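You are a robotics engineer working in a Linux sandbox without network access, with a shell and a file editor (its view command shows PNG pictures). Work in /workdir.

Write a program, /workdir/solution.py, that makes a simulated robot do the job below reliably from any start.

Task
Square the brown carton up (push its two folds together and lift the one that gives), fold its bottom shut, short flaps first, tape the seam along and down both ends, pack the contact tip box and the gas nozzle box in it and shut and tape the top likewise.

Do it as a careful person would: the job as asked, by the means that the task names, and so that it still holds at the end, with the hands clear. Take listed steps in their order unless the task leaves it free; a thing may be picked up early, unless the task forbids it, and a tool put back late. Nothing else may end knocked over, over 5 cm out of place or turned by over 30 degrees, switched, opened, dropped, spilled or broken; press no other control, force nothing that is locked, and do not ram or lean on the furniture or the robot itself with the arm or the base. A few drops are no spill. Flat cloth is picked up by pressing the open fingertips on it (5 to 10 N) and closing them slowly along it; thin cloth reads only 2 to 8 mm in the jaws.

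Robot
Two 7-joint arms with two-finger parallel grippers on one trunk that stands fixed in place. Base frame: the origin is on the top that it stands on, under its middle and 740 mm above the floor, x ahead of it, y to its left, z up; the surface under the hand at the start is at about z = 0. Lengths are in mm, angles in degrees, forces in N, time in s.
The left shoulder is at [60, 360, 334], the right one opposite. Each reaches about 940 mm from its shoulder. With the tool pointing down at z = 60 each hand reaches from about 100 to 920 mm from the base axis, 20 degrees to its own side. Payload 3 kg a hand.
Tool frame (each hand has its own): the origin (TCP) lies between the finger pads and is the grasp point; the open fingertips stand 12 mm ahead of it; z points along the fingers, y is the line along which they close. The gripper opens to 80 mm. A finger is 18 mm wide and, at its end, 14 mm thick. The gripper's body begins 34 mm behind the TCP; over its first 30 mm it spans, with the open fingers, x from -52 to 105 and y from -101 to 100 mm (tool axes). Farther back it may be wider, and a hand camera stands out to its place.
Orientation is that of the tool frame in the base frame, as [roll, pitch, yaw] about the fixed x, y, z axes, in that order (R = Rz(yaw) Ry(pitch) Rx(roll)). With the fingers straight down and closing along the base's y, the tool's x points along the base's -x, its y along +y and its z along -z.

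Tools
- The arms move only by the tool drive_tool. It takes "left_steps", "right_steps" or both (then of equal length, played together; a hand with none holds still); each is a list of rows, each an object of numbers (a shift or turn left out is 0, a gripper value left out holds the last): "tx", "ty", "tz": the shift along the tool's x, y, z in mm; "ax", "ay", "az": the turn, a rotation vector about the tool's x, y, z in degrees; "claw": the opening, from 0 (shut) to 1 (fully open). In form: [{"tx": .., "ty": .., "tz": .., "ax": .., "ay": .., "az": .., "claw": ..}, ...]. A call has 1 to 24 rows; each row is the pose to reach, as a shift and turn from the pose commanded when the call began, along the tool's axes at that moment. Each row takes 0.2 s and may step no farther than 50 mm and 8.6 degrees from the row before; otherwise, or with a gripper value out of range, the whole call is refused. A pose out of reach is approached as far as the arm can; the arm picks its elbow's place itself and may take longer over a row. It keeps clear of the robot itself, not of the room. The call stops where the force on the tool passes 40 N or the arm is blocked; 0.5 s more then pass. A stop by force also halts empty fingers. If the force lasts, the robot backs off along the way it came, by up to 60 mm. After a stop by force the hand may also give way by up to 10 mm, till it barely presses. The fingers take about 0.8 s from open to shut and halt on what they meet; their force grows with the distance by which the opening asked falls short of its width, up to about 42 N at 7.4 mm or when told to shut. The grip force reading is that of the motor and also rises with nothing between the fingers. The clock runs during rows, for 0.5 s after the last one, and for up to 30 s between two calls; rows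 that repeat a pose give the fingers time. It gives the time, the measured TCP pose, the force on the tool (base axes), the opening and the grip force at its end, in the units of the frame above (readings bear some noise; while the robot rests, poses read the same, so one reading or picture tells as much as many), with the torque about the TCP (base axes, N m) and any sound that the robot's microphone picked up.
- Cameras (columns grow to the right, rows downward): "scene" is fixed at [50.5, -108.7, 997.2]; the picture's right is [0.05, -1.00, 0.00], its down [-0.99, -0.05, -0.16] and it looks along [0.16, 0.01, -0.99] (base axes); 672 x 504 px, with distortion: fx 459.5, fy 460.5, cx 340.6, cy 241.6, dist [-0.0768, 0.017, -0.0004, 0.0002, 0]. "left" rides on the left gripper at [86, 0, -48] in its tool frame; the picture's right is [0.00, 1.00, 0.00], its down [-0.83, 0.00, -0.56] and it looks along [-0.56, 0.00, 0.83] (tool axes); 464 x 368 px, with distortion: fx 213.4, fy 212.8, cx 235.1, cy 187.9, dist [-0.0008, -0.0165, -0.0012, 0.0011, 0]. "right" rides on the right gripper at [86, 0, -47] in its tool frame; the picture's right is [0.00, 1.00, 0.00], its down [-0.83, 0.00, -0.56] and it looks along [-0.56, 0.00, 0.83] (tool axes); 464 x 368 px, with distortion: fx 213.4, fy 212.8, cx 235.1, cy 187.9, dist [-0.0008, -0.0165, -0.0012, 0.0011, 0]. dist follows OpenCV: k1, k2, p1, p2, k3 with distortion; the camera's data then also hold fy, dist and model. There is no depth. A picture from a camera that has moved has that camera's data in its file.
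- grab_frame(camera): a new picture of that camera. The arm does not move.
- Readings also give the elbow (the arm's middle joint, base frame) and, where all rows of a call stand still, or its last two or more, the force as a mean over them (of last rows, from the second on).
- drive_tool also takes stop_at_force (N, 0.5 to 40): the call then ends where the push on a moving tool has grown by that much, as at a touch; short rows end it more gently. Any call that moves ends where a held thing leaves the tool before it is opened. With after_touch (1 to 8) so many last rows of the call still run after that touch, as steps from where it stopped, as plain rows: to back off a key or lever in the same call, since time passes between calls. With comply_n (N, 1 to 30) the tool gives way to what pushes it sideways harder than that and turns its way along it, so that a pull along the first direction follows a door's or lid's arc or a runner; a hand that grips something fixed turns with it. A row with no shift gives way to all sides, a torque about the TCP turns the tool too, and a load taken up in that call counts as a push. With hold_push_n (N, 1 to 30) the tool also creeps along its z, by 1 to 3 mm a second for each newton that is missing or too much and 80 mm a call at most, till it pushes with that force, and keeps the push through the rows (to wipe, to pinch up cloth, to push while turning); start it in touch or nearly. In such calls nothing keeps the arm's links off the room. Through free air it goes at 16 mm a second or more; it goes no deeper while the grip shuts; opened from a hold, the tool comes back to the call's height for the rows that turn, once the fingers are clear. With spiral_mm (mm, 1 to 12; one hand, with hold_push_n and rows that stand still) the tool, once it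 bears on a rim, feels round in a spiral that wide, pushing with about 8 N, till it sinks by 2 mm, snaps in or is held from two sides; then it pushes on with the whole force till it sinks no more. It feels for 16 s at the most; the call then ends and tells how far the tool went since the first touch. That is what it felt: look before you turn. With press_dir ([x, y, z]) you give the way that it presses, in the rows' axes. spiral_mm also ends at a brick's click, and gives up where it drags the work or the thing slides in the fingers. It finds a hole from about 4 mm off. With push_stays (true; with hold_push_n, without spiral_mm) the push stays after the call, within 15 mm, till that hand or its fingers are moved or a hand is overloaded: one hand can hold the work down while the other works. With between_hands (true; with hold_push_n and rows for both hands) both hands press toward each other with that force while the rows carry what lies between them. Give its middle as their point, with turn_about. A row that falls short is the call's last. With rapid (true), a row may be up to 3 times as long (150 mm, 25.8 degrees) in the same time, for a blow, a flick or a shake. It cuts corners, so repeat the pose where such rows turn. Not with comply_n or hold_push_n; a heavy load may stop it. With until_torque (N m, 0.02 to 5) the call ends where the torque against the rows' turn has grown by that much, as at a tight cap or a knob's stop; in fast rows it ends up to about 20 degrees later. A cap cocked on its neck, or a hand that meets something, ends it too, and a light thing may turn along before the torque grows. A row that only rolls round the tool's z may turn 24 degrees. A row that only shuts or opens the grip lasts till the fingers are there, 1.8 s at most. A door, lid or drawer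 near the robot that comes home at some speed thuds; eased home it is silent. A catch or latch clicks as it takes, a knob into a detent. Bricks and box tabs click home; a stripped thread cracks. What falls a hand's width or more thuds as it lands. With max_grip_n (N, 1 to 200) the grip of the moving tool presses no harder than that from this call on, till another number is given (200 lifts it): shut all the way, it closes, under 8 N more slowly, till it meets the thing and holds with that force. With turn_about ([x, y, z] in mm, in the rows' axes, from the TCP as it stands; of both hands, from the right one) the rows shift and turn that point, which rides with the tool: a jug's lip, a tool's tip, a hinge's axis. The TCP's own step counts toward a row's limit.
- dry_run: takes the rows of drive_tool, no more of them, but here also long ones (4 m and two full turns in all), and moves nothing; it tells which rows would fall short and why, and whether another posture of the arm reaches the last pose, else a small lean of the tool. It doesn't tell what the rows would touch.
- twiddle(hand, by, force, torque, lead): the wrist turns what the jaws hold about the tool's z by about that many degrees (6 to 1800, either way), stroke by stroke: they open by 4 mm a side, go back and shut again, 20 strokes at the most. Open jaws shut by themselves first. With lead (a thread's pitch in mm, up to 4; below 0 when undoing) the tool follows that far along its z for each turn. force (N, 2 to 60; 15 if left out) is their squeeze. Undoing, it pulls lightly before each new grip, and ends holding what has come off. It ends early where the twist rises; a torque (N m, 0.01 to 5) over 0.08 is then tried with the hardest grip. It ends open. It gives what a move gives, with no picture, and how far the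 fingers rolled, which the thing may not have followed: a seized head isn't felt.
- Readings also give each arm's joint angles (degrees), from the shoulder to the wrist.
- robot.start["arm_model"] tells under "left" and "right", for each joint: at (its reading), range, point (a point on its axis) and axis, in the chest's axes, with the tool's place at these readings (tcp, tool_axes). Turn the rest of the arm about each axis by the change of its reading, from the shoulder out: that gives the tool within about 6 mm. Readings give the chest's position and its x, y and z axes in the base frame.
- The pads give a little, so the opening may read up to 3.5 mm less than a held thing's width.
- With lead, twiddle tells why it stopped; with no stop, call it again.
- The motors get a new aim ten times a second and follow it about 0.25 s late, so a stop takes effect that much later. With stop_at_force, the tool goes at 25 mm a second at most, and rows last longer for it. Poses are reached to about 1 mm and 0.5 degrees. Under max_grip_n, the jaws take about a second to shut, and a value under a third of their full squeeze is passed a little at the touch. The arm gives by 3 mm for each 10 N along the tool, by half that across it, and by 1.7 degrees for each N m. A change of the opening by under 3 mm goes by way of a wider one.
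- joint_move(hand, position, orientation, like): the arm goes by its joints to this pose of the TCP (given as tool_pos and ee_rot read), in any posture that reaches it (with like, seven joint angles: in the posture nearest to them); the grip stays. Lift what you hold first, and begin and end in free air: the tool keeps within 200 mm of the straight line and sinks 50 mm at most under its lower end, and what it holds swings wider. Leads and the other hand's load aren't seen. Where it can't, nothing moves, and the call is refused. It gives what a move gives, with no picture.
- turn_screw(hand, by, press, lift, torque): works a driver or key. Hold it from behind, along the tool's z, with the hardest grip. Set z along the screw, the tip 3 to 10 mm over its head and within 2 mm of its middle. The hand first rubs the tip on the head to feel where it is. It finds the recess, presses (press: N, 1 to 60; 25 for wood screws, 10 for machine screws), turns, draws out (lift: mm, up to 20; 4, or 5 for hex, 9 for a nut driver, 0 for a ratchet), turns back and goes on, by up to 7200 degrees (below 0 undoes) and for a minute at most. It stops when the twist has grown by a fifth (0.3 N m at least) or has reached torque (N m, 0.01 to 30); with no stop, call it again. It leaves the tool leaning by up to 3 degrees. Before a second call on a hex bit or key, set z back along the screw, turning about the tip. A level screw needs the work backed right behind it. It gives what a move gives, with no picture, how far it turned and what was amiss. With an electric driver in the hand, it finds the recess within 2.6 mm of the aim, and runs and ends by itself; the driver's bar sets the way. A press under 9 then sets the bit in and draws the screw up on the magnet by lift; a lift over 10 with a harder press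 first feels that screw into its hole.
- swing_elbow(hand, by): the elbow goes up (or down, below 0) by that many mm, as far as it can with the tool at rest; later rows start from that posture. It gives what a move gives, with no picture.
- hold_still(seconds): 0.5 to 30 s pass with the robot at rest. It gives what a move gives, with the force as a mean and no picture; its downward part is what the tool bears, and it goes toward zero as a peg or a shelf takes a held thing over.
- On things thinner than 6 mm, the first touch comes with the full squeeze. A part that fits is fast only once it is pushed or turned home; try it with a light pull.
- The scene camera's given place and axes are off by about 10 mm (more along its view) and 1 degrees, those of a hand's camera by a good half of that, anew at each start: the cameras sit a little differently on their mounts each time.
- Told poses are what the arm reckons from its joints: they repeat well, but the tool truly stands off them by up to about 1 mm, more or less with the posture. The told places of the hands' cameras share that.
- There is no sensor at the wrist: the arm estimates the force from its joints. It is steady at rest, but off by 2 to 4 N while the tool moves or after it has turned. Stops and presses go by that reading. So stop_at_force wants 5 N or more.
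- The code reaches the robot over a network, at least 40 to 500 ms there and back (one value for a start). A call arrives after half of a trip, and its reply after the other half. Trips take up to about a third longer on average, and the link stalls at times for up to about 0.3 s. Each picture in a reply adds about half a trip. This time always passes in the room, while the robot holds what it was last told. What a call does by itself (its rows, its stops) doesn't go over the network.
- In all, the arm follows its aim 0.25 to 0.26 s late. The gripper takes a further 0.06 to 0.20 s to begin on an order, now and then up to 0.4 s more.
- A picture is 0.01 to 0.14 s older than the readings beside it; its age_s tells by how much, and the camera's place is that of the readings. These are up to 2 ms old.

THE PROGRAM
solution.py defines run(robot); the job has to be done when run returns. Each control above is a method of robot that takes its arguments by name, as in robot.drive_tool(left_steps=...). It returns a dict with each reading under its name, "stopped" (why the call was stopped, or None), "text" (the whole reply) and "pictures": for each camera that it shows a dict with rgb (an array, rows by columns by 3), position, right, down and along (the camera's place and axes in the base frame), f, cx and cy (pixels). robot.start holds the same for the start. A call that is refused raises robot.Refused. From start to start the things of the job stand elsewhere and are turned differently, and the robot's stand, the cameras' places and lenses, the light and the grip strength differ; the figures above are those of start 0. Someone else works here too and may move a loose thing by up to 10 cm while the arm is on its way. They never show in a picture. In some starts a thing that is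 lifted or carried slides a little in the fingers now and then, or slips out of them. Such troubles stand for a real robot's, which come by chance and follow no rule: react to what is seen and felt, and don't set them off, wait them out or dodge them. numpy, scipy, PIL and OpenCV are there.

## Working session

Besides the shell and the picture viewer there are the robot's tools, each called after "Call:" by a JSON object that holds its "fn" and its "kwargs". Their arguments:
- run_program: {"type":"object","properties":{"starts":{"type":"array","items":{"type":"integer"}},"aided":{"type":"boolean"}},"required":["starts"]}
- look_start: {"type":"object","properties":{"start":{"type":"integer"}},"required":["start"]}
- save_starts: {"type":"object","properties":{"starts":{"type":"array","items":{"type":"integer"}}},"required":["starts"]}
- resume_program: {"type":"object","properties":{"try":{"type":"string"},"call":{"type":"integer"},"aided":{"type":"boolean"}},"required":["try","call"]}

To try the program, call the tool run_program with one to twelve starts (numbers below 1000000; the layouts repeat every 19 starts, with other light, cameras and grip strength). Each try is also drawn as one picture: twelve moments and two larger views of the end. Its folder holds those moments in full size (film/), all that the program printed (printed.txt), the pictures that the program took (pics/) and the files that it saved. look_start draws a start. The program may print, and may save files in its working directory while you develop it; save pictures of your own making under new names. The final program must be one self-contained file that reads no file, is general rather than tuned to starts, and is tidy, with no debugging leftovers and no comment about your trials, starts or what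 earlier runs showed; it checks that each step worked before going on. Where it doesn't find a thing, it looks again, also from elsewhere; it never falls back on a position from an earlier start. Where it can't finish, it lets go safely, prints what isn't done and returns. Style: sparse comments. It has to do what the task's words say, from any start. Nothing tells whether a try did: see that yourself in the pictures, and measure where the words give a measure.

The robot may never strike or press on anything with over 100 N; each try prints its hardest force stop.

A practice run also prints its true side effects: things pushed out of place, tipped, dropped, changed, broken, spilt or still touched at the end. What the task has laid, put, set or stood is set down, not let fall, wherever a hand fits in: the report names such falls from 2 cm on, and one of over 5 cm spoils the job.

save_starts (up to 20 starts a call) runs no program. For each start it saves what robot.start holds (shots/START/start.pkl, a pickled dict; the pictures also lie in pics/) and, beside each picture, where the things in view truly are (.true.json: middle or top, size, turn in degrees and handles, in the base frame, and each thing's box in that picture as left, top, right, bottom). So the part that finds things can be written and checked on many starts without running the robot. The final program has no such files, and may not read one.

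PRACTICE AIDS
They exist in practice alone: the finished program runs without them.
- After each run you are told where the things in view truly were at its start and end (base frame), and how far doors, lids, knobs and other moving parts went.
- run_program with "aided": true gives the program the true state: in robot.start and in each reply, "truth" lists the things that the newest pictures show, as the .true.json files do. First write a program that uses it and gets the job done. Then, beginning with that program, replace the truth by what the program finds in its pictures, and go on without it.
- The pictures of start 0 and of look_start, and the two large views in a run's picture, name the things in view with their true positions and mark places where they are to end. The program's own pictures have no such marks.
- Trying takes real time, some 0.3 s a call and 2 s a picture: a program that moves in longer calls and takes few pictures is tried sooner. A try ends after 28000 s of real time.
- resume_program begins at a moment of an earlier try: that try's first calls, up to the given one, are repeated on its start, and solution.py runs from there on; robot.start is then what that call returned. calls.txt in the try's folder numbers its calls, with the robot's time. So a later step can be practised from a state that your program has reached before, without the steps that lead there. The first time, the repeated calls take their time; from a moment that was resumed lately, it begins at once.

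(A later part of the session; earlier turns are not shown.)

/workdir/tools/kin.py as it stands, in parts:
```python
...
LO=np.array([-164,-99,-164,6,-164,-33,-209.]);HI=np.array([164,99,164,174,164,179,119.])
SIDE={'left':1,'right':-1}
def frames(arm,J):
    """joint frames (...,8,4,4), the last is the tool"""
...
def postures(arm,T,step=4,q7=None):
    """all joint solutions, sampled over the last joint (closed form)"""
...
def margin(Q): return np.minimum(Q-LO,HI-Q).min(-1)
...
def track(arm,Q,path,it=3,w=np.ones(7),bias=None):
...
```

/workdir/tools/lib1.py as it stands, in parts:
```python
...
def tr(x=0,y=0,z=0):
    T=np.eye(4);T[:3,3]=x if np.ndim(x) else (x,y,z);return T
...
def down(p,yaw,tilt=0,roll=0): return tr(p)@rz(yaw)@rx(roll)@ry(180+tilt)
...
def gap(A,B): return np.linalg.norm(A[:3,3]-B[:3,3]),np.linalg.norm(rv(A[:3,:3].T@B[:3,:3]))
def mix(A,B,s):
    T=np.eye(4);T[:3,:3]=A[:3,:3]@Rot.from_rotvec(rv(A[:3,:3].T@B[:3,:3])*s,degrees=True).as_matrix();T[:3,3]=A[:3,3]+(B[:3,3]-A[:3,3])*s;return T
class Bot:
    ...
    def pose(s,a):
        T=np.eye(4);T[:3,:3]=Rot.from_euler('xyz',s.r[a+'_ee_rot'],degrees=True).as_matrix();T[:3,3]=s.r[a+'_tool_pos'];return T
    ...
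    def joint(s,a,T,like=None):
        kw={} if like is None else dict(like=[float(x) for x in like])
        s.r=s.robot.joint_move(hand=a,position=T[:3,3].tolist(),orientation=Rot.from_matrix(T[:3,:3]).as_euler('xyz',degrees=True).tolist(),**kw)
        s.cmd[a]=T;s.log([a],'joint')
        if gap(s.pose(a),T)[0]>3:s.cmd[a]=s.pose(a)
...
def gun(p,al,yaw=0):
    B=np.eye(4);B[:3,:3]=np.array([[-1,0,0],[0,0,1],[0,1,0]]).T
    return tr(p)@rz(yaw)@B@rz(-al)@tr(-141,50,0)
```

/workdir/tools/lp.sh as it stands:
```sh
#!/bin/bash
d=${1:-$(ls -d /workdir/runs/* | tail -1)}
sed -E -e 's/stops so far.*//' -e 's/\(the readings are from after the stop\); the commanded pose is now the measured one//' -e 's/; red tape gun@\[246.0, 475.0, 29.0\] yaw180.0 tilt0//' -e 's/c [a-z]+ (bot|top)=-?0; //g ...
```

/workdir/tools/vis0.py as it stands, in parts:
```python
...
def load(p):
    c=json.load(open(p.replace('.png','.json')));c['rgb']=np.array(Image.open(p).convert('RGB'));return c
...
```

View /workdir/start0/pics/000_scene.png

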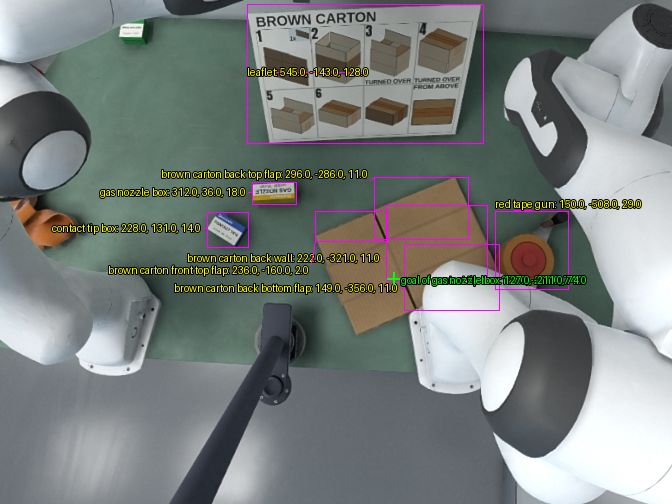

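```bash
cd /workdir; cat > tools/rob.py <<'E'
import sys;sys.path.insert(0,'/workdir/tools')
from kin import frames,postures,margin,jac,track,LO,HI,SIDE
from lib1 import *
BALLS=[(2,0,0,-230,62),(2,0,0,-160,62),(2,0,0,-90,62),(2,30,20,-30,62),(3,0,0,-40,60),(3,0,0,40,60),(3,-60,60,10,60),
 (4,0,0,-280,60),(4,0,10,-220,58),(4,0,55,-165,40),(4,0,80,-110,36),(4,0,90,-55,38),(4,0,75,0,52),
 (5,0,0,0,52),(5,45,0,5,50),(6,0,0,-36,48),(6,0,0,10,50),(6,0,0,60,46),(7,0,0,-112,42),(7,-58,0,-124,30)]
BALLS+=[(7,0,y,-62,32) for y in(-72,-36,0,36,72)]+[(7,-38,0,-62,22),(7,88,0,-58,22),(7,55,0,-80,16),(7,0,0,-8,20)]
BALLS=np.array(BALLS,float);BI=BALLS[:,0].astype(int);BR=BALLS[:,4]
def balls(arm,Q):
    F=frames(arm,Q)[...,BI,:3,:];return np.einsum('...ij,...j->...i',F,np.c_[BALLS[:,1:4],np.ones(len(BI))])
def seg(C,a,b):
    a=np.array(a,float);d=np.array(b)-a;t=np.clip((C-a)@d/(d@d),0,1);return np.linalg.norm(C-a-t[...,None]*d,axis=-1)
def boxd(C,T,half):
    q=np.abs((C-T[:3,3])@T[:3,:3])-half;return np.linalg.norm(np.maximum(q,0),axis=-1)+np.minimum(q.max(-1),0)
LEAF=(tr(415+94,-235,128)@ry(36.2),np.array([5,305,160.]))
NAMES='own fold oth pole wall tab leaf'.split()
def clear(arm,Q,parts=False,leaf=True,extra=()):
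    C=balls(arm,Q);s=SIDE[arm];R=BR
    own=(seg(C[...,9:,:],(60,360*s,40),(60,360*s,334))-R[9:]-70).min(-1)
    fold=(np.linalg.norm(C[...,13:,None,:]-C[...,None,:3,:],axis=-1)-R[13:,None]-R[:3]).min((-1,-2))
    oth=(seg(C,(60,-360*s,40),(60,-360*s,334))-R-90).min(-1)
    pole=np.minimum(seg(C,(0,0,0),(0,0,100))-R-50,seg(C,(0,0,100),(-250,0,1000))-R-25).min(-1)
    wall=np.minimum(690-np.abs(C[...,1])-R,np.minimum(C[...,0]+300,740-C[...,0])-R).min(-1)
    tab=(C[...,:20,2]-R[:20]).min(-1)
    lf=(boxd(C,*LEAF)-R).min(-1) if leaf else tab*0+999
    P=np.stack([own,fold,oth,pole,wall,tab,lf]+[f(C) for f in extra],-1)
    return P if parts else P.min(-1)
def dense(way,v=25,w=8):
    out=[way[0]]
    for A,B in zip(way,way[1:]):
        g=gap(A,B);m=int(max(g[0]/v,g[1]/w))+1;out+=[mix(A,B,k/m) for k in range(1,m+1)]
    return out
def score(arm,P,**kw):
    jump=np.abs(np.diff(P,axis=1)).max((1,2)) if P.shape[1]>1 else 0*P[:,0,0]
    return np.minimum(np.minimum(margin(P).min(1),clear(arm,P,**kw).min(1)/2),40-jump)
def best(arm,way,step=8,n=1,v=30,**kw):
    path=dense(way,v,10);Q=postures(arm,path[0],step)
    if len(Q):Q=Q[(margin(Q)>1)&(clear(arm,Q,**kw)>-10)]
    if not len(Q): return -99,None
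    P=track(arm,Q,path,it=2);sc=score(arm,P,**kw);k=np.argsort(-sc)
    return (sc[k[0]],P[k[0]]) if n==1 else (sc[k[:n]],P[k[:n]])
def show(arm,way,tag='',**kw):
    s,P=best(arm,way,**kw)
    if P is None: print(tag,arm,'none');return
    kw={k:v for k,v in kw.items() if k in('leaf','extra')}
    print(tag,arm,'%.0f'%s,P[0].round().astype(int),P[-1].round().astype(int),'m%.0f'%margin(P).min(),clear(arm,P,True,**kw).min(0).round().astype(int));return P
def tip(p,yaw,tilt,off=(-9,0,12),roll=0): return down(p,yaw,tilt,roll)@tr(-np.array(off))
E
cat > /tmp/t.py <<'E'
import sys; sys.path.insert(0,'/workdir/tools')
from rob import *
from multiprocessing import Pool
def path(x,y,yaw,h,beta,flip):
    # travel along +x of S; gun() rolls toward +x with the handle leading
    S=tr(x,y,0)@rz(yaw)
    g=down([-55,-18,0],180*flip,0)@ry(beta)
    W=[(-135,h-35,95),(-116,h-35,95),(-116,h,95),(-100,h+12,85),(0,h+12,80),(100,h+12,60),(116,h,40),(116,h-35,40),(116,h-35,60)]
    return [S@gun([a,0,z],t)@g for a,z,t in W]
def job(a):
    x,y,yaw,arm,beta,flip=a
    return min(best(arm,path(x,y,yaw,h,beta,flip),step=12,v=50)[0] for h in(165,99)),a
if __name__=='__main__':
    print(gun([0,0,0],45).round(1))
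    A=[(275,y,yaw,arm,beta,flip) for y in(-100,0,100) for yaw in range(0,360,30) for arm in('left','right') for beta in(-30,0,30) for flip in(0,1)]
    R=sorted(Pool(2).map(job,A),reverse=True)
    for s,a in R[:40]:print('%.0f'%s,a)
E
time python3 /tmp/t.py
```

```text
[[ -0.7  -0.7   0.   64.3]
 [  0.    0.    1.    0. ]
 [ -0.7   0.7   0.  135.1]
 [  0.    0.    0.    1. ]]
28 (275, 100, 240, 'left', 30, 1)
27 (275, -100, 270, 'right', -30, 0)
26 (275, 0, 270, 'right', -30, 0)
26 (275, 100, 240, 'left', -30, 0)
26 (275, 100, 270, 'right', -30, 0)
25 (275, 100, 270, 'left', -30, 0)
25 (275, 100, 270, 'left', 30, 1)
12 (275, 0, 270, 'right', 30, 1)
4 (275, 100, 240, 'left', 0, 1)
4 (275, 100, 240, 'left', 0, 0)
4 (275, 100, 240, 'right', 0, 0)
2 (275, -100, 30, 'right', -30, 0)
2 (275, -100, 30, 'left', 30, 1)
2 (275, -100, 30, 'left', -30, 0)
2 (275, 0, 30, 'right', 0, 0)
-1 (275, 0, 60, 'right', -30, 0)
-2 (275, 0, 30, 'left', -30, 0)
-3 (275, 0, 240, 'left', 30, 1)
-3 (275, 0, 180, 'left', 30, 1)
-3 (275, 100, 270, 'right', 30, 1)
-3 (275, -100, 240, 'right', 30, 1)
-4 (275, 0, 90, 'left', 30, 0)
-5 (275, 0, 120, 'right', 30, 1)
-5 (275, -100, 270, 'right', 0, 0)
-5 (275, 0, 270, 'right', 0, 0)
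-5 (275, 100, 270, 'right', 0, 0)
-5 (275, 0, 270, 'right', 0, 1)
-5 (275, 0, 270, 'left', 0, 0)
-5 (275, 100, 270, 'left', 0, 0)
-5 (275, 0, 270, 'left', 0, 1)
-5 (275, 100, 270, 'left', 0, 1)
-5 (275, 100, 270, 'right', 0, 1)
-5 (275, 100, 240, 'right', 0, 1)
-5 (275, 0, 30, 'left', 30, 1)
-5 (275, 0, 120, 'left', -30, 0)
-6 (275, 0, 180, 'right', 30, 1)
-6 (275, 100, 240, 'right', -30, 1)
-6 (275, 100, 240, 'right', 30, 0)
-6 (275, 100, 240, 'left', -30, 1)
-6 (275, 100, 240, 'left', 30, 0)
real	0m8.699s
user	0m16.179s
sys	0m0.186s
```

```bash
cd /workdir; cat > /tmp/t.py <<'E'
import sys; sys.path.insert(0,'/workdir/tools')
from rob import *
from multiprocessing import Pool
def hand(x,y,yaw,arm,z,roll,out=116,dx=0,t=0):
    s=SIDE[arm]
    # tool z points inward along the carton's long axis; roll 0 = camera up, rolling about +x of the carton
    return tr(x,y,0)@rz(yaw)@tr(s*out,dx,z)@rx(roll)@down([0,0,0],180 if s>0 else 0,-90+t)
def job(a):
    x,y,yaw,r0,r1,z0,z1=a
    o=[]
    for arm in('left','right'):
        way=[hand(x,y,yaw,arm,z0,r0,150),hand(x,y,yaw,arm,z0,r0),hand(x,y,yaw,arm,140,(r0+r1)/2),hand(x,y,yaw,arm,z1,r1),hand(x,y,yaw,arm,z1,r1,150)]
        s,P=best(arm,way,step=6)
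        o.append((round(s),None if P is None else (P[0].round().astype(int),clear(arm,P,True).min(0).round().astype(int))))
    return min(o[0][0],o[1][0]),a,o
if __name__=='__main__':
    print(hand(275,0,90,'left',74,0).round(1))
    A=[(x,0,90,r0,r1,z0,z1) for x in(240,275,310) for r0,r1,z0,z1 in((0,90,74,117),(0,-90,74,117),(90,0,117,74),(90,0,105,65))]
    for s,a,o in Pool(2).map(job,A):print(s,a,o)
E
time python3 /tmp/t.py
```

```text
[[ -0.   1.  -0. 275.]
 [ -0.  -0.  -1. 116.]
 [ -1.   0.   0.  74.]
 [  0.   0.   0.   1.]]
0 (240, 0, 90, 0, 90, 74, 117) [(0, (array([ 137,  -42, -148,  164,   80,   65, -196]), array([  0, 145, 406, 160,  88,  24, 131]))), (2, (array([ -43,   42,   32,  164,   80,   65, -196]), array([ 60, 145, 406, 160,  88,  24,  83])))]
-59 (240, 0, 90, 0, -90, 74, 117) [(-59, (array([-115,  -53,  137,  165,  113,  132, -190]), array([-20, 133, 294, 142, 249,  24, 131]))), (-19, (array([ -91,  -72,  137,  170,  149,  154, -166]), array([  0, 114, 244, -23, 205,  24,  90])))]
0 (240, 0, 90, 90, 0, 117, 74) [(0, (array([ -54,   33,   44,  170,   80,   65, -100]), array([ -1, 145, 406, 160,  66,  24, 131]))), (2, (array([ -54,   33,   44,  170,   80,   65, -100]), array([ 60, 145, 406, 160,  66,  24,  84])))]
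0 (240, 0, 90, 90, 0, 105, 65) [(0, (array([ 119,  -42, -133,  169,   75,   56, -100]), array([ -1, 144, 406, 159,  23,  15, 127]))), (2, (array([ -61,   42,   47,  169,   75,   56, -100]), array([ 60, 144, 406, 159,  23,  15,  80])))]
7 (275, 0, 90, 0, 90, 74, 117) [(7, (array([ -51,   46,   39,  161,   76,   59, -190]), array([ 27, 163, 420, 184,  58,  24, 111]))), (7, (array([ -51,   46,   39,  161,   76,   59, -190]), array([ 94, 163, 420, 184,  58,  24,  62])))]
-19 (275, 0, 90, 0, -90, 74, 117) [(-19, (array([  85,   72,  -48,  166,  143,  152, -166]), array([-22, 133, 243,  -7, 238,  24, 111]))), (-19, (array([  85,   72,  -48,  166,  143,  152, -166]), array([ 34, 133, 243,  -7, 228,  24,  62])))]
6 (275, 0, 90, 90, 0, 117, 74) [(6, (array([-64,  40,  52, 166,  75,  57, -94]), array([ 24, 162, 420, 184,  22,  24, 111]))), (6, (array([ 116,  -40, -128,  166,   75,   57,  -94]), array([ 93, 162, 420, 184,  22,  24,  62])))]
4 (275, 0, 90, 90, 0, 105, 65) [(4, (array([ 65,  44, -50, 165, 108, 126, -94]), array([ 16, 153, 300, 178, 249,  15, 108]))), (4, (array([ 65,  44, -50, 165, 108, 126, -94]), array([ 89, 153, 300, 166, 249,  15,  57])))]
11 (310, 0, 90, 0, 90, 74, 117) [(11, (array([ 123,  -50, -135,  157,   72,   53, -184]), array([ 54, 182, 435, 211,  35,  24,  94]))), (11, (array([ 123,  -50, -135,  157,   72,   53, -184]), array([126, 182, 435, 211,  35,  24,  34])))]
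-16 (310, 0, 90, 0, -90, 74, 117) [(-16, (array([  84,   75,  -51,  162,  146,  152, -160]), array([ 12, 152, 244,  -3, 244,  24,  94]))), (-16, (array([  84,   75,  -51,  162,  146,  152, -160]), array([ 62, 152, 244,  -3, 238,  24,  34])))]
8 (310, 0, 90, 90, 0, 117, 74) [(8, (array([ 68,  45, -55, 162, 109, 127, -88]), array([ 43, 171, 293, 168, 249,  24,  94]))), (8, (array([ 68,  45, -55, 162, 109, 127, -88]), array([116, 171, 293, 154, 249,  24,  34])))]
8 (310, 0, 90, 90, 0, 105, 65) [(8, (array([-45,  34,  38, 160,  81,  69, -94]), array([ 56, 183, 435, 210,  91,  15,  92]))), (8, (array([ 135,  -34, -142,  160,   81,   69,  -94]), array([128, 183, 435, 210,  91,  15,  28])))]
real	0m0.954s
user	0m1.254s
sys	0m0.104s
```

```bash
cd /workdir
cat > solution.py <<'E'
import sys; sys.path.insert(0,'/workdir/tools')
from rob import *
def run(robot):
    b=Bot(robot);b.v=False
    rng=np.random.default_rng(1);a='right'
    b.joint('left',down([450,450,300],0))
    q=np.array(b.r[a+'_joint angles']);n=0
    while n<16:
        q1=q+rng.uniform(-1,1,7)*rng.choice([30,70,120])
        L=q+(q1-q)*np.linspace(0,1,20)[:,None]
        if margin(q1)<4 or clear(a,L).min()<30 or (balls(a,L)[...,2]-BR).min()<150 or balls(a,L)[...,1].max()>100:continue
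        n+=1;P=frames(a,L)[:,7,:3,3];t0=b.r['time']
        T=frames(a,q1)[7]
        try:
            b.r=robot.joint_move(hand=a,position=T[:3,3].tolist(),orientation=Rot.from_matrix(T[:3,:3]).as_euler('xyz',degrees=True).tolist(),like=q1.tolist())
        except robot.Refused as e:
            print('refused',q1.round(),'off%.0f sink%.0f'%(seg(P,P[0],P[-1]).max(),min(P[0,2],P[-1,2])-P[:,2].min()),e);continue
        q0=q;q=np.array(b.r[a+'_joint angles'])
        print(q1.round().astype(int),'dev',(q-q1).round().astype(int),'span%.0f off%.0f sink%.0f t%.1f'%(np.abs(q1-q0).max(),seg(P,P[0],P[-1]).max(),min(P[0,2],P[-1,2])-P[:,2].min(),b.r['time']-t0),'fk%.1f %.2f'%gap(frames(a,q)[7],b.pose(a)))
    print(b.r['text'])
E
```

```text
(no output)
```

Call:
{"fn": "run_program", "kwargs": {"starts": [7]}}

```text
start 7: the simulator could not run this start; take another
```

```bash
cd /workdir; tools/lp.sh
```

```text
1.9 joint l p[449.9 450.1 299.7] err[-0.1  0.1 -0.3] 0.2d F[-0.2  0.1 -1.1] M[-0.01, 0.04, 0] w79.9 q[-22 -24   9 148   4  56 -16] 
```

```bash
cd /workdir; ls runs/021_start7; python3 - <<'E'
import sys; sys.path.insert(0,'/workdir/tools')
from rob import *
import pickle
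r=pickle.load(open('shots/7/start.pkl','rb'))
for a in('left','right'):
    q=np.array(r[a+'_joint angles']);print(q,clear(a,q,True),(balls(a,q)[...,2]-BR).min(),balls(a,q)[...,1].max())
E
```

```text
pics
printed.txt
solution.py
[  7.  -60.  -19.6 163.3 -17.5  75.9   1.3] [ 94.2 160.4 582.1 287.   66.4 315.  394.2] 315.0 523.1281514245563
[26.4 25.2  5.9 97.8 -3.  57.1 33.4] [372.3 375.  439.  297.7  26.1 309.   -0.1] 226.9976512260475 59.28624277031285
```

```bash
cd /workdir
cat >> tools/lib1.py <<'E'
def guard(sec):
    import threading
    def bite():
        print('WATCHDOG',flush=True);os._exit(3)
    t=threading.Timer(sec,bite);t.daemon=True;t.start()
E
python3 - <<'E'
import re
s=open('/workdir/solution.py').read()
s=s.replace("    b=Bot(robot)","    guard(200);b=Bot(robot)").replace("    while n<16:\n","    for _ in range(1500):\n        if n>=14:break\n").replace("clear(a,L).min()<30","clear(a,L,leaf=False).min()<20")
open('/workdir/solution.py','w').write(s)
E
cat solution.py | head -12
```

```text
import sys; sys.path.insert(0,'/workdir/tools')
from rob import *
def run(robot):
    guard(200);b=Bot(robot);b.v=False
    rng=np.random.default_rng(1);a='right'
    b.joint('left',down([450,450,300],0))
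    q=np.array(b.r[a+'_joint angles']);n=0
    for _ in range(1500):
        if n>=14:break
        q1=q+rng.uniform(-1,1,7)*rng.choice([30,70,120])
        L=q+(q1-q)*np.linspace(0,1,20)[:,None]
        if margin(q1)<4 or clear(a,L,leaf=False).min()<20 or (balls(a,L)[...,2]-BR).min()<150 or balls(a,L)[...,1].max()>100:continue
```

Call:
{"fn": "run_program", "kwargs": {"starts": [7]}}

```text
start 7: the program ran to its end; ended at 30 s after 15 calls; force stops 0; side effects: none; picture: runs/022_start7/film.png
truly, at the start (base frame, mm): contact tip box middle [154.0, -220.0, 14.0], turned 167.0 degrees; brown carton inside top [196.0, 168.0, 74.0], turned 21.0 degrees; gas nozzle box middle [101.0, -29.0, 18.0], turned -88.0 degrees; red tape gun middle [246.0, 475.0, 29.0], turned 180.0 degrees; brown carton back top flap middle [283.0, 331.0, 11.0], turned to 0.0 degrees (shut 90.0, open 0.0); brown carton back wall middle [312.0, 255.0, 11.0], turned to 178.0 degrees (shut 90.0, open 0.0); brown carton front top flap middle [152.0, 280.0, 2.0], turned to 0.0 degrees (shut 90.0, open 0.0); brown carton right bottom flap middle [368.0, 194.0, 4.0], turned to -0.0 degrees (shut 90.0, open 0.0); brown carton left top flap middle [126.0, 266.0, 8.0], turned to 0.0 degrees (shut 90.0, open 0.0); brown carton back bottom flap middle [342.0, 180.0, 11.0], turned to 0.0 degrees (shut 90.0, open 0.0); brown carton left wall middle [154.0, 194.0, 8.0], turned to 2.0 degrees (shut 90.0, open 0.0)
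truly, at the end (base frame, mm): contact tip box middle [154.0, -220.0, 14.0], turned 167.0 degrees; brown carton inside top [196.0, 168.0, 74.0], turned 21.0 degrees; gas nozzle box middle [101.0, -29.0, 18.0], turned -88.0 degrees; brown carton back top flap middle [283.0, 331.0, 11.0], turned to 0.0 degrees (shut 90.0, open 0.0); red tape gun middle [246.0, 475.0, 29.0], turned 180.0 degrees; brown carton back wall middle [312.0, 255.0, 11.0], turned to 178.0 degrees (shut 90.0, open 0.0); brown carton right bottom flap middle [368.0, 194.0, 4.0], turned to -0.0 degrees (shut 90.0, open 0.0); brown carton back bottom flap middle [342.0, 180.0, 11.0], turned to 0.0 degrees (shut 90.0, open 0.0)
truly, parts that move: brown carton back top flap turns from 90 (shut) to 0 (open) degrees: 0 at the start, 0 to 0 on the way, 0 at the end; brown carton back wall turns from 90 (shut) to 0 (open) degrees: 178 at the start, 178 to 178 on the way, 178 at the end; brown carton front top flap turns from 90 (shut) to 0 (open) degrees: 0 at the start, 0 to 0 on the way, 0 at the end; brown carton right bottom flap turns from 90 (shut) to 0 (open) degrees: -0 at the start, -0 to -0 on the way, -0 at the end; brown carton left top flap turns from 90 (shut) to 0 (open) degrees: 0 at the start, 0 to 0 on the way, 0 at the end; brown carton back bottom flap turns from 90 (shut) to 0 (open) degrees: 0 at the start, 0 to 0 on the way, 0 at the end; brown carton left wall turns from 90 (shut) to 0 (open) degrees: 2 at the start, 2 to 2 on the way, 2 at the end; brown carton left bottom flap turns from 90 (shut) to 0 (open) degrees: 0 at the start, 0 to 0 on the way, 0 at the end
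1.9 joint l p[450.7 450.4 300. ] err[0.7 0.4 0. ] 0.3d F[-0.2  0.1 -1.2] M[0.03, 0.02, -0.01] w79.9 q[-22 -24   9 148   4  56 -16] 
[ 21 -36  26 147  10  24  81] dev [ 0  0  0  0  1  0 -1] span61 off46 sink0 t2.6 fk0.5 0.11
[ 39 -55   1 169  33  46  79] dev [0 0 0 0 0 0 0] span25 off24 sink0 t1.7 fk0.4 0.05
[ 55 -43 -22 161  28  56  76] dev [ 2  0 -2  0 -1 -1  1] span22 off5 sink0 t1.6 fk0.3 0.04
[ 62 -23 -10 153  23  47  54] dev [-1  0  1  0  1  0  0] span23 off6 sink0 t1.5 fk0.4 0.08
[ 48 -34 -20 158  52  64  71] dev [ 1  0 -1  0 -1  0  0] span28 off10 sink0 t1.6 fk0.4 0.07
[ 27 -34  -4 146  68  65  50] dev [0 0 0 0 0 0 0] span22 off4 sink0 t1.6 fk0.3 0.08
[ 10 -50  -3  78  67 131  20] dev [ 2  0  0  0 -2 -2  0] span68 off132 sink0 t2.8 fk0.7 0.12
[ 47 -59 -44 135  -3 102  91] dev [-4  3  2  0  2  0 -4] span70 off101 sink0 t2.6 fk0.2 0.09
[ 63 -49 -23 143  -9 118  58] dev [0 0 0 0 0 0 0] span28 off15 sink0 t1.6 fk0.3 0.10
[ 78 -40 -17 115 -13 129  38] dev [-2  0  1  0  0  0 -1] span28 off10 sink0 t1.7 fk0.2 0.03
[ 47 -20 -42  90  15 144  27] dev [-3  1  2  0  0  0 -1] span29 off15 sink0 t1.9 fk0.5 0.08
[ 72 -10 -13  81  31 118   5] dev [-6  0  5  0  1  0 -1] span28 off62 sink0 t2.5 fk0.8 0.12
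[ 53  -7  -5  81  27 123  32] dev [-1  0  1  0  0  0  0] span28 off3 sink0 t1.6 fk0.2 0.06
[ 53  -8  -2  64  44 110  57] dev [-1  0  1  0  0  0  0] span25 off12 sink0 t2.2 fk0.6 0.05
time: 29.4
left_tool_pos: [450.2, 449.9, 300.2]
left_ee_rot: [180.0, -0.2, -180.0]
left_ft_force: [0.7, -1.1, -0.2]
left_ft_torque: [0.08, 0.04, -0.05]
left_grip_width: 79.9
left_grasp_force: 0.0
left_joint angles: [-21.8, -23.7, 8.6, 147.9, 4.1, 55.9, -16.3]
left_elbow: [16.0, 329.3, 655.9]
right_tool_pos: [198.1, 53.9, 818.3]
right_ee_rot: [141.7, -17.6, -159.2]
right_ft_force: [-3.2, -3.9, 0.8]
right_ft_torque: [0.22, -0.04, -0.29]
right_grip_width: 79.9
right_grasp_force: 0.0
right_joint angles: [51.5, -8.3, -0.8, 63.9, 44.0, 109.8, 57.1]
right_elbow: [83.0, -333.0, 659.1]
chest position: [0.0, -0.1, 334.1]
chest axes: [[1.0, 0.0, 0.0], [0.0, 1.0, 0.0], [0.0, 0.0, 1.0]]
```

```bash
cd /workdir; tools/lp.sh
```

```text
1.9 joint l p[450.7 450.4 300. ] err[0.7 0.4 0. ] 0.3d F[-0.2  0.1 -1.2] M[0.03, 0.02, -0.01] w79.9 q[-22 -24   9 148   4  56 -16] 
[ 21 -36  26 147  10  24  81] dev [ 0  0  0  0  1  0 -1] span61 off46 sink0 t2.6 fk0.5 0.11
[ 39 -55   1 169  33  46  79] dev [0 0 0 0 0 0 0] span25 off24 sink0 t1.7 fk0.4 0.05
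[ 55 -43 -22 161  28  56  76] dev [ 2  0 -2  0 -1 -1  1] span22 off5 sink0 t1.6 fk0.3 0.04
[ 62 -23 -10 153  23  47  54] dev [-1  0  1  0  1  0  0] span23 off6 sink0 t1.5 fk0.4 0.08
[ 48 -34 -20 158  52  64  71] dev [ 1  0 -1  0 -1  0  0] span28 off10 sink0 t1.6 fk0.4 0.07
[ 27 -34  -4 146  68  65  50] dev [0 0 0 0 0 0 0] span22 off4 sink0 t1.6 fk0.3 0.08
[ 10 -50  -3  78  67 131  20] dev [ 2  0  0  0 -2 -2  0] span68 off132 sink0 t2.8 fk0.7 0.12
[ 47 -59 -44 135  -3 102  91] dev [-4  3  2  0  2  0 -4] span70 off101 sink0 t2.6 fk0.2 0.09
[ 63 -49 -23 143  -9 118  58] dev [0 0 0 0 0 0 0] span28 off15 sink0 t1.6 fk0.3 0.10
[ 78 -40 -17 115 -13 129  38] dev [-2  0  1  0  0  0 -1] span28 off10 sink0 t1.7 fk0.2 0.03
[ 47 -20 -42  90  15 144  27] dev [-3  1  2  0  0  0 -1] span29 off15 sink0 t1.9 fk0.5 0.08
[ 72 -10 -13  81  31 118   5] dev [-6  0  5  0  1  0 -1] span28 off62 sink0 t2.5 fk0.8 0.12
[ 53  -7  -5  81  27 123  32] dev [-1  0  1  0  0  0  0] span28 off3 sink0 t1.6 fk0.2 0.06
[ 53  -8  -2  64  44 110  57] dev [-1  0  1  0  0  0  0] span25 off12 sink0 t2.2 fk0.6 0.05
time: 29.4
left_tool_pos: [450.2, 449.9, 300.2]
left_ee_rot: [180, -0.2, -180]
left_ft_force: [0.7, -1.1, -0.2]
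left_ft_torque: [0.08, 0.04, -0.05]
left_grip_width: 79.9
left_grasp_force: 0.0
left_joint angles: [-21.8, -23.7, 8.6, 147.9, 4.1, 55.9, -16.3]
left_elbow: [16, 329.3, 655.9]
right_tool_pos: [198.1, 53.9, 818.3]
right_ee_rot: [141.7, -17.6, -159.2]
right_ft_force: [-3.2, -3.9, 0.8]
right_ft_torque: [0.22, -0.04, -0.29]
right_grip_width: 79.9
right_grasp_force: 0.0
right_joint angles: [51.5, -8.3, -0.8, 63.9, 44, 109.8, 57.1]
right_elbow: [83, -333, 659.1]
chest position: [0, -0.1, 334.1]
chest axes: [[1, 0, 0], [0, 1, 0], [0, 0, 1]]
```

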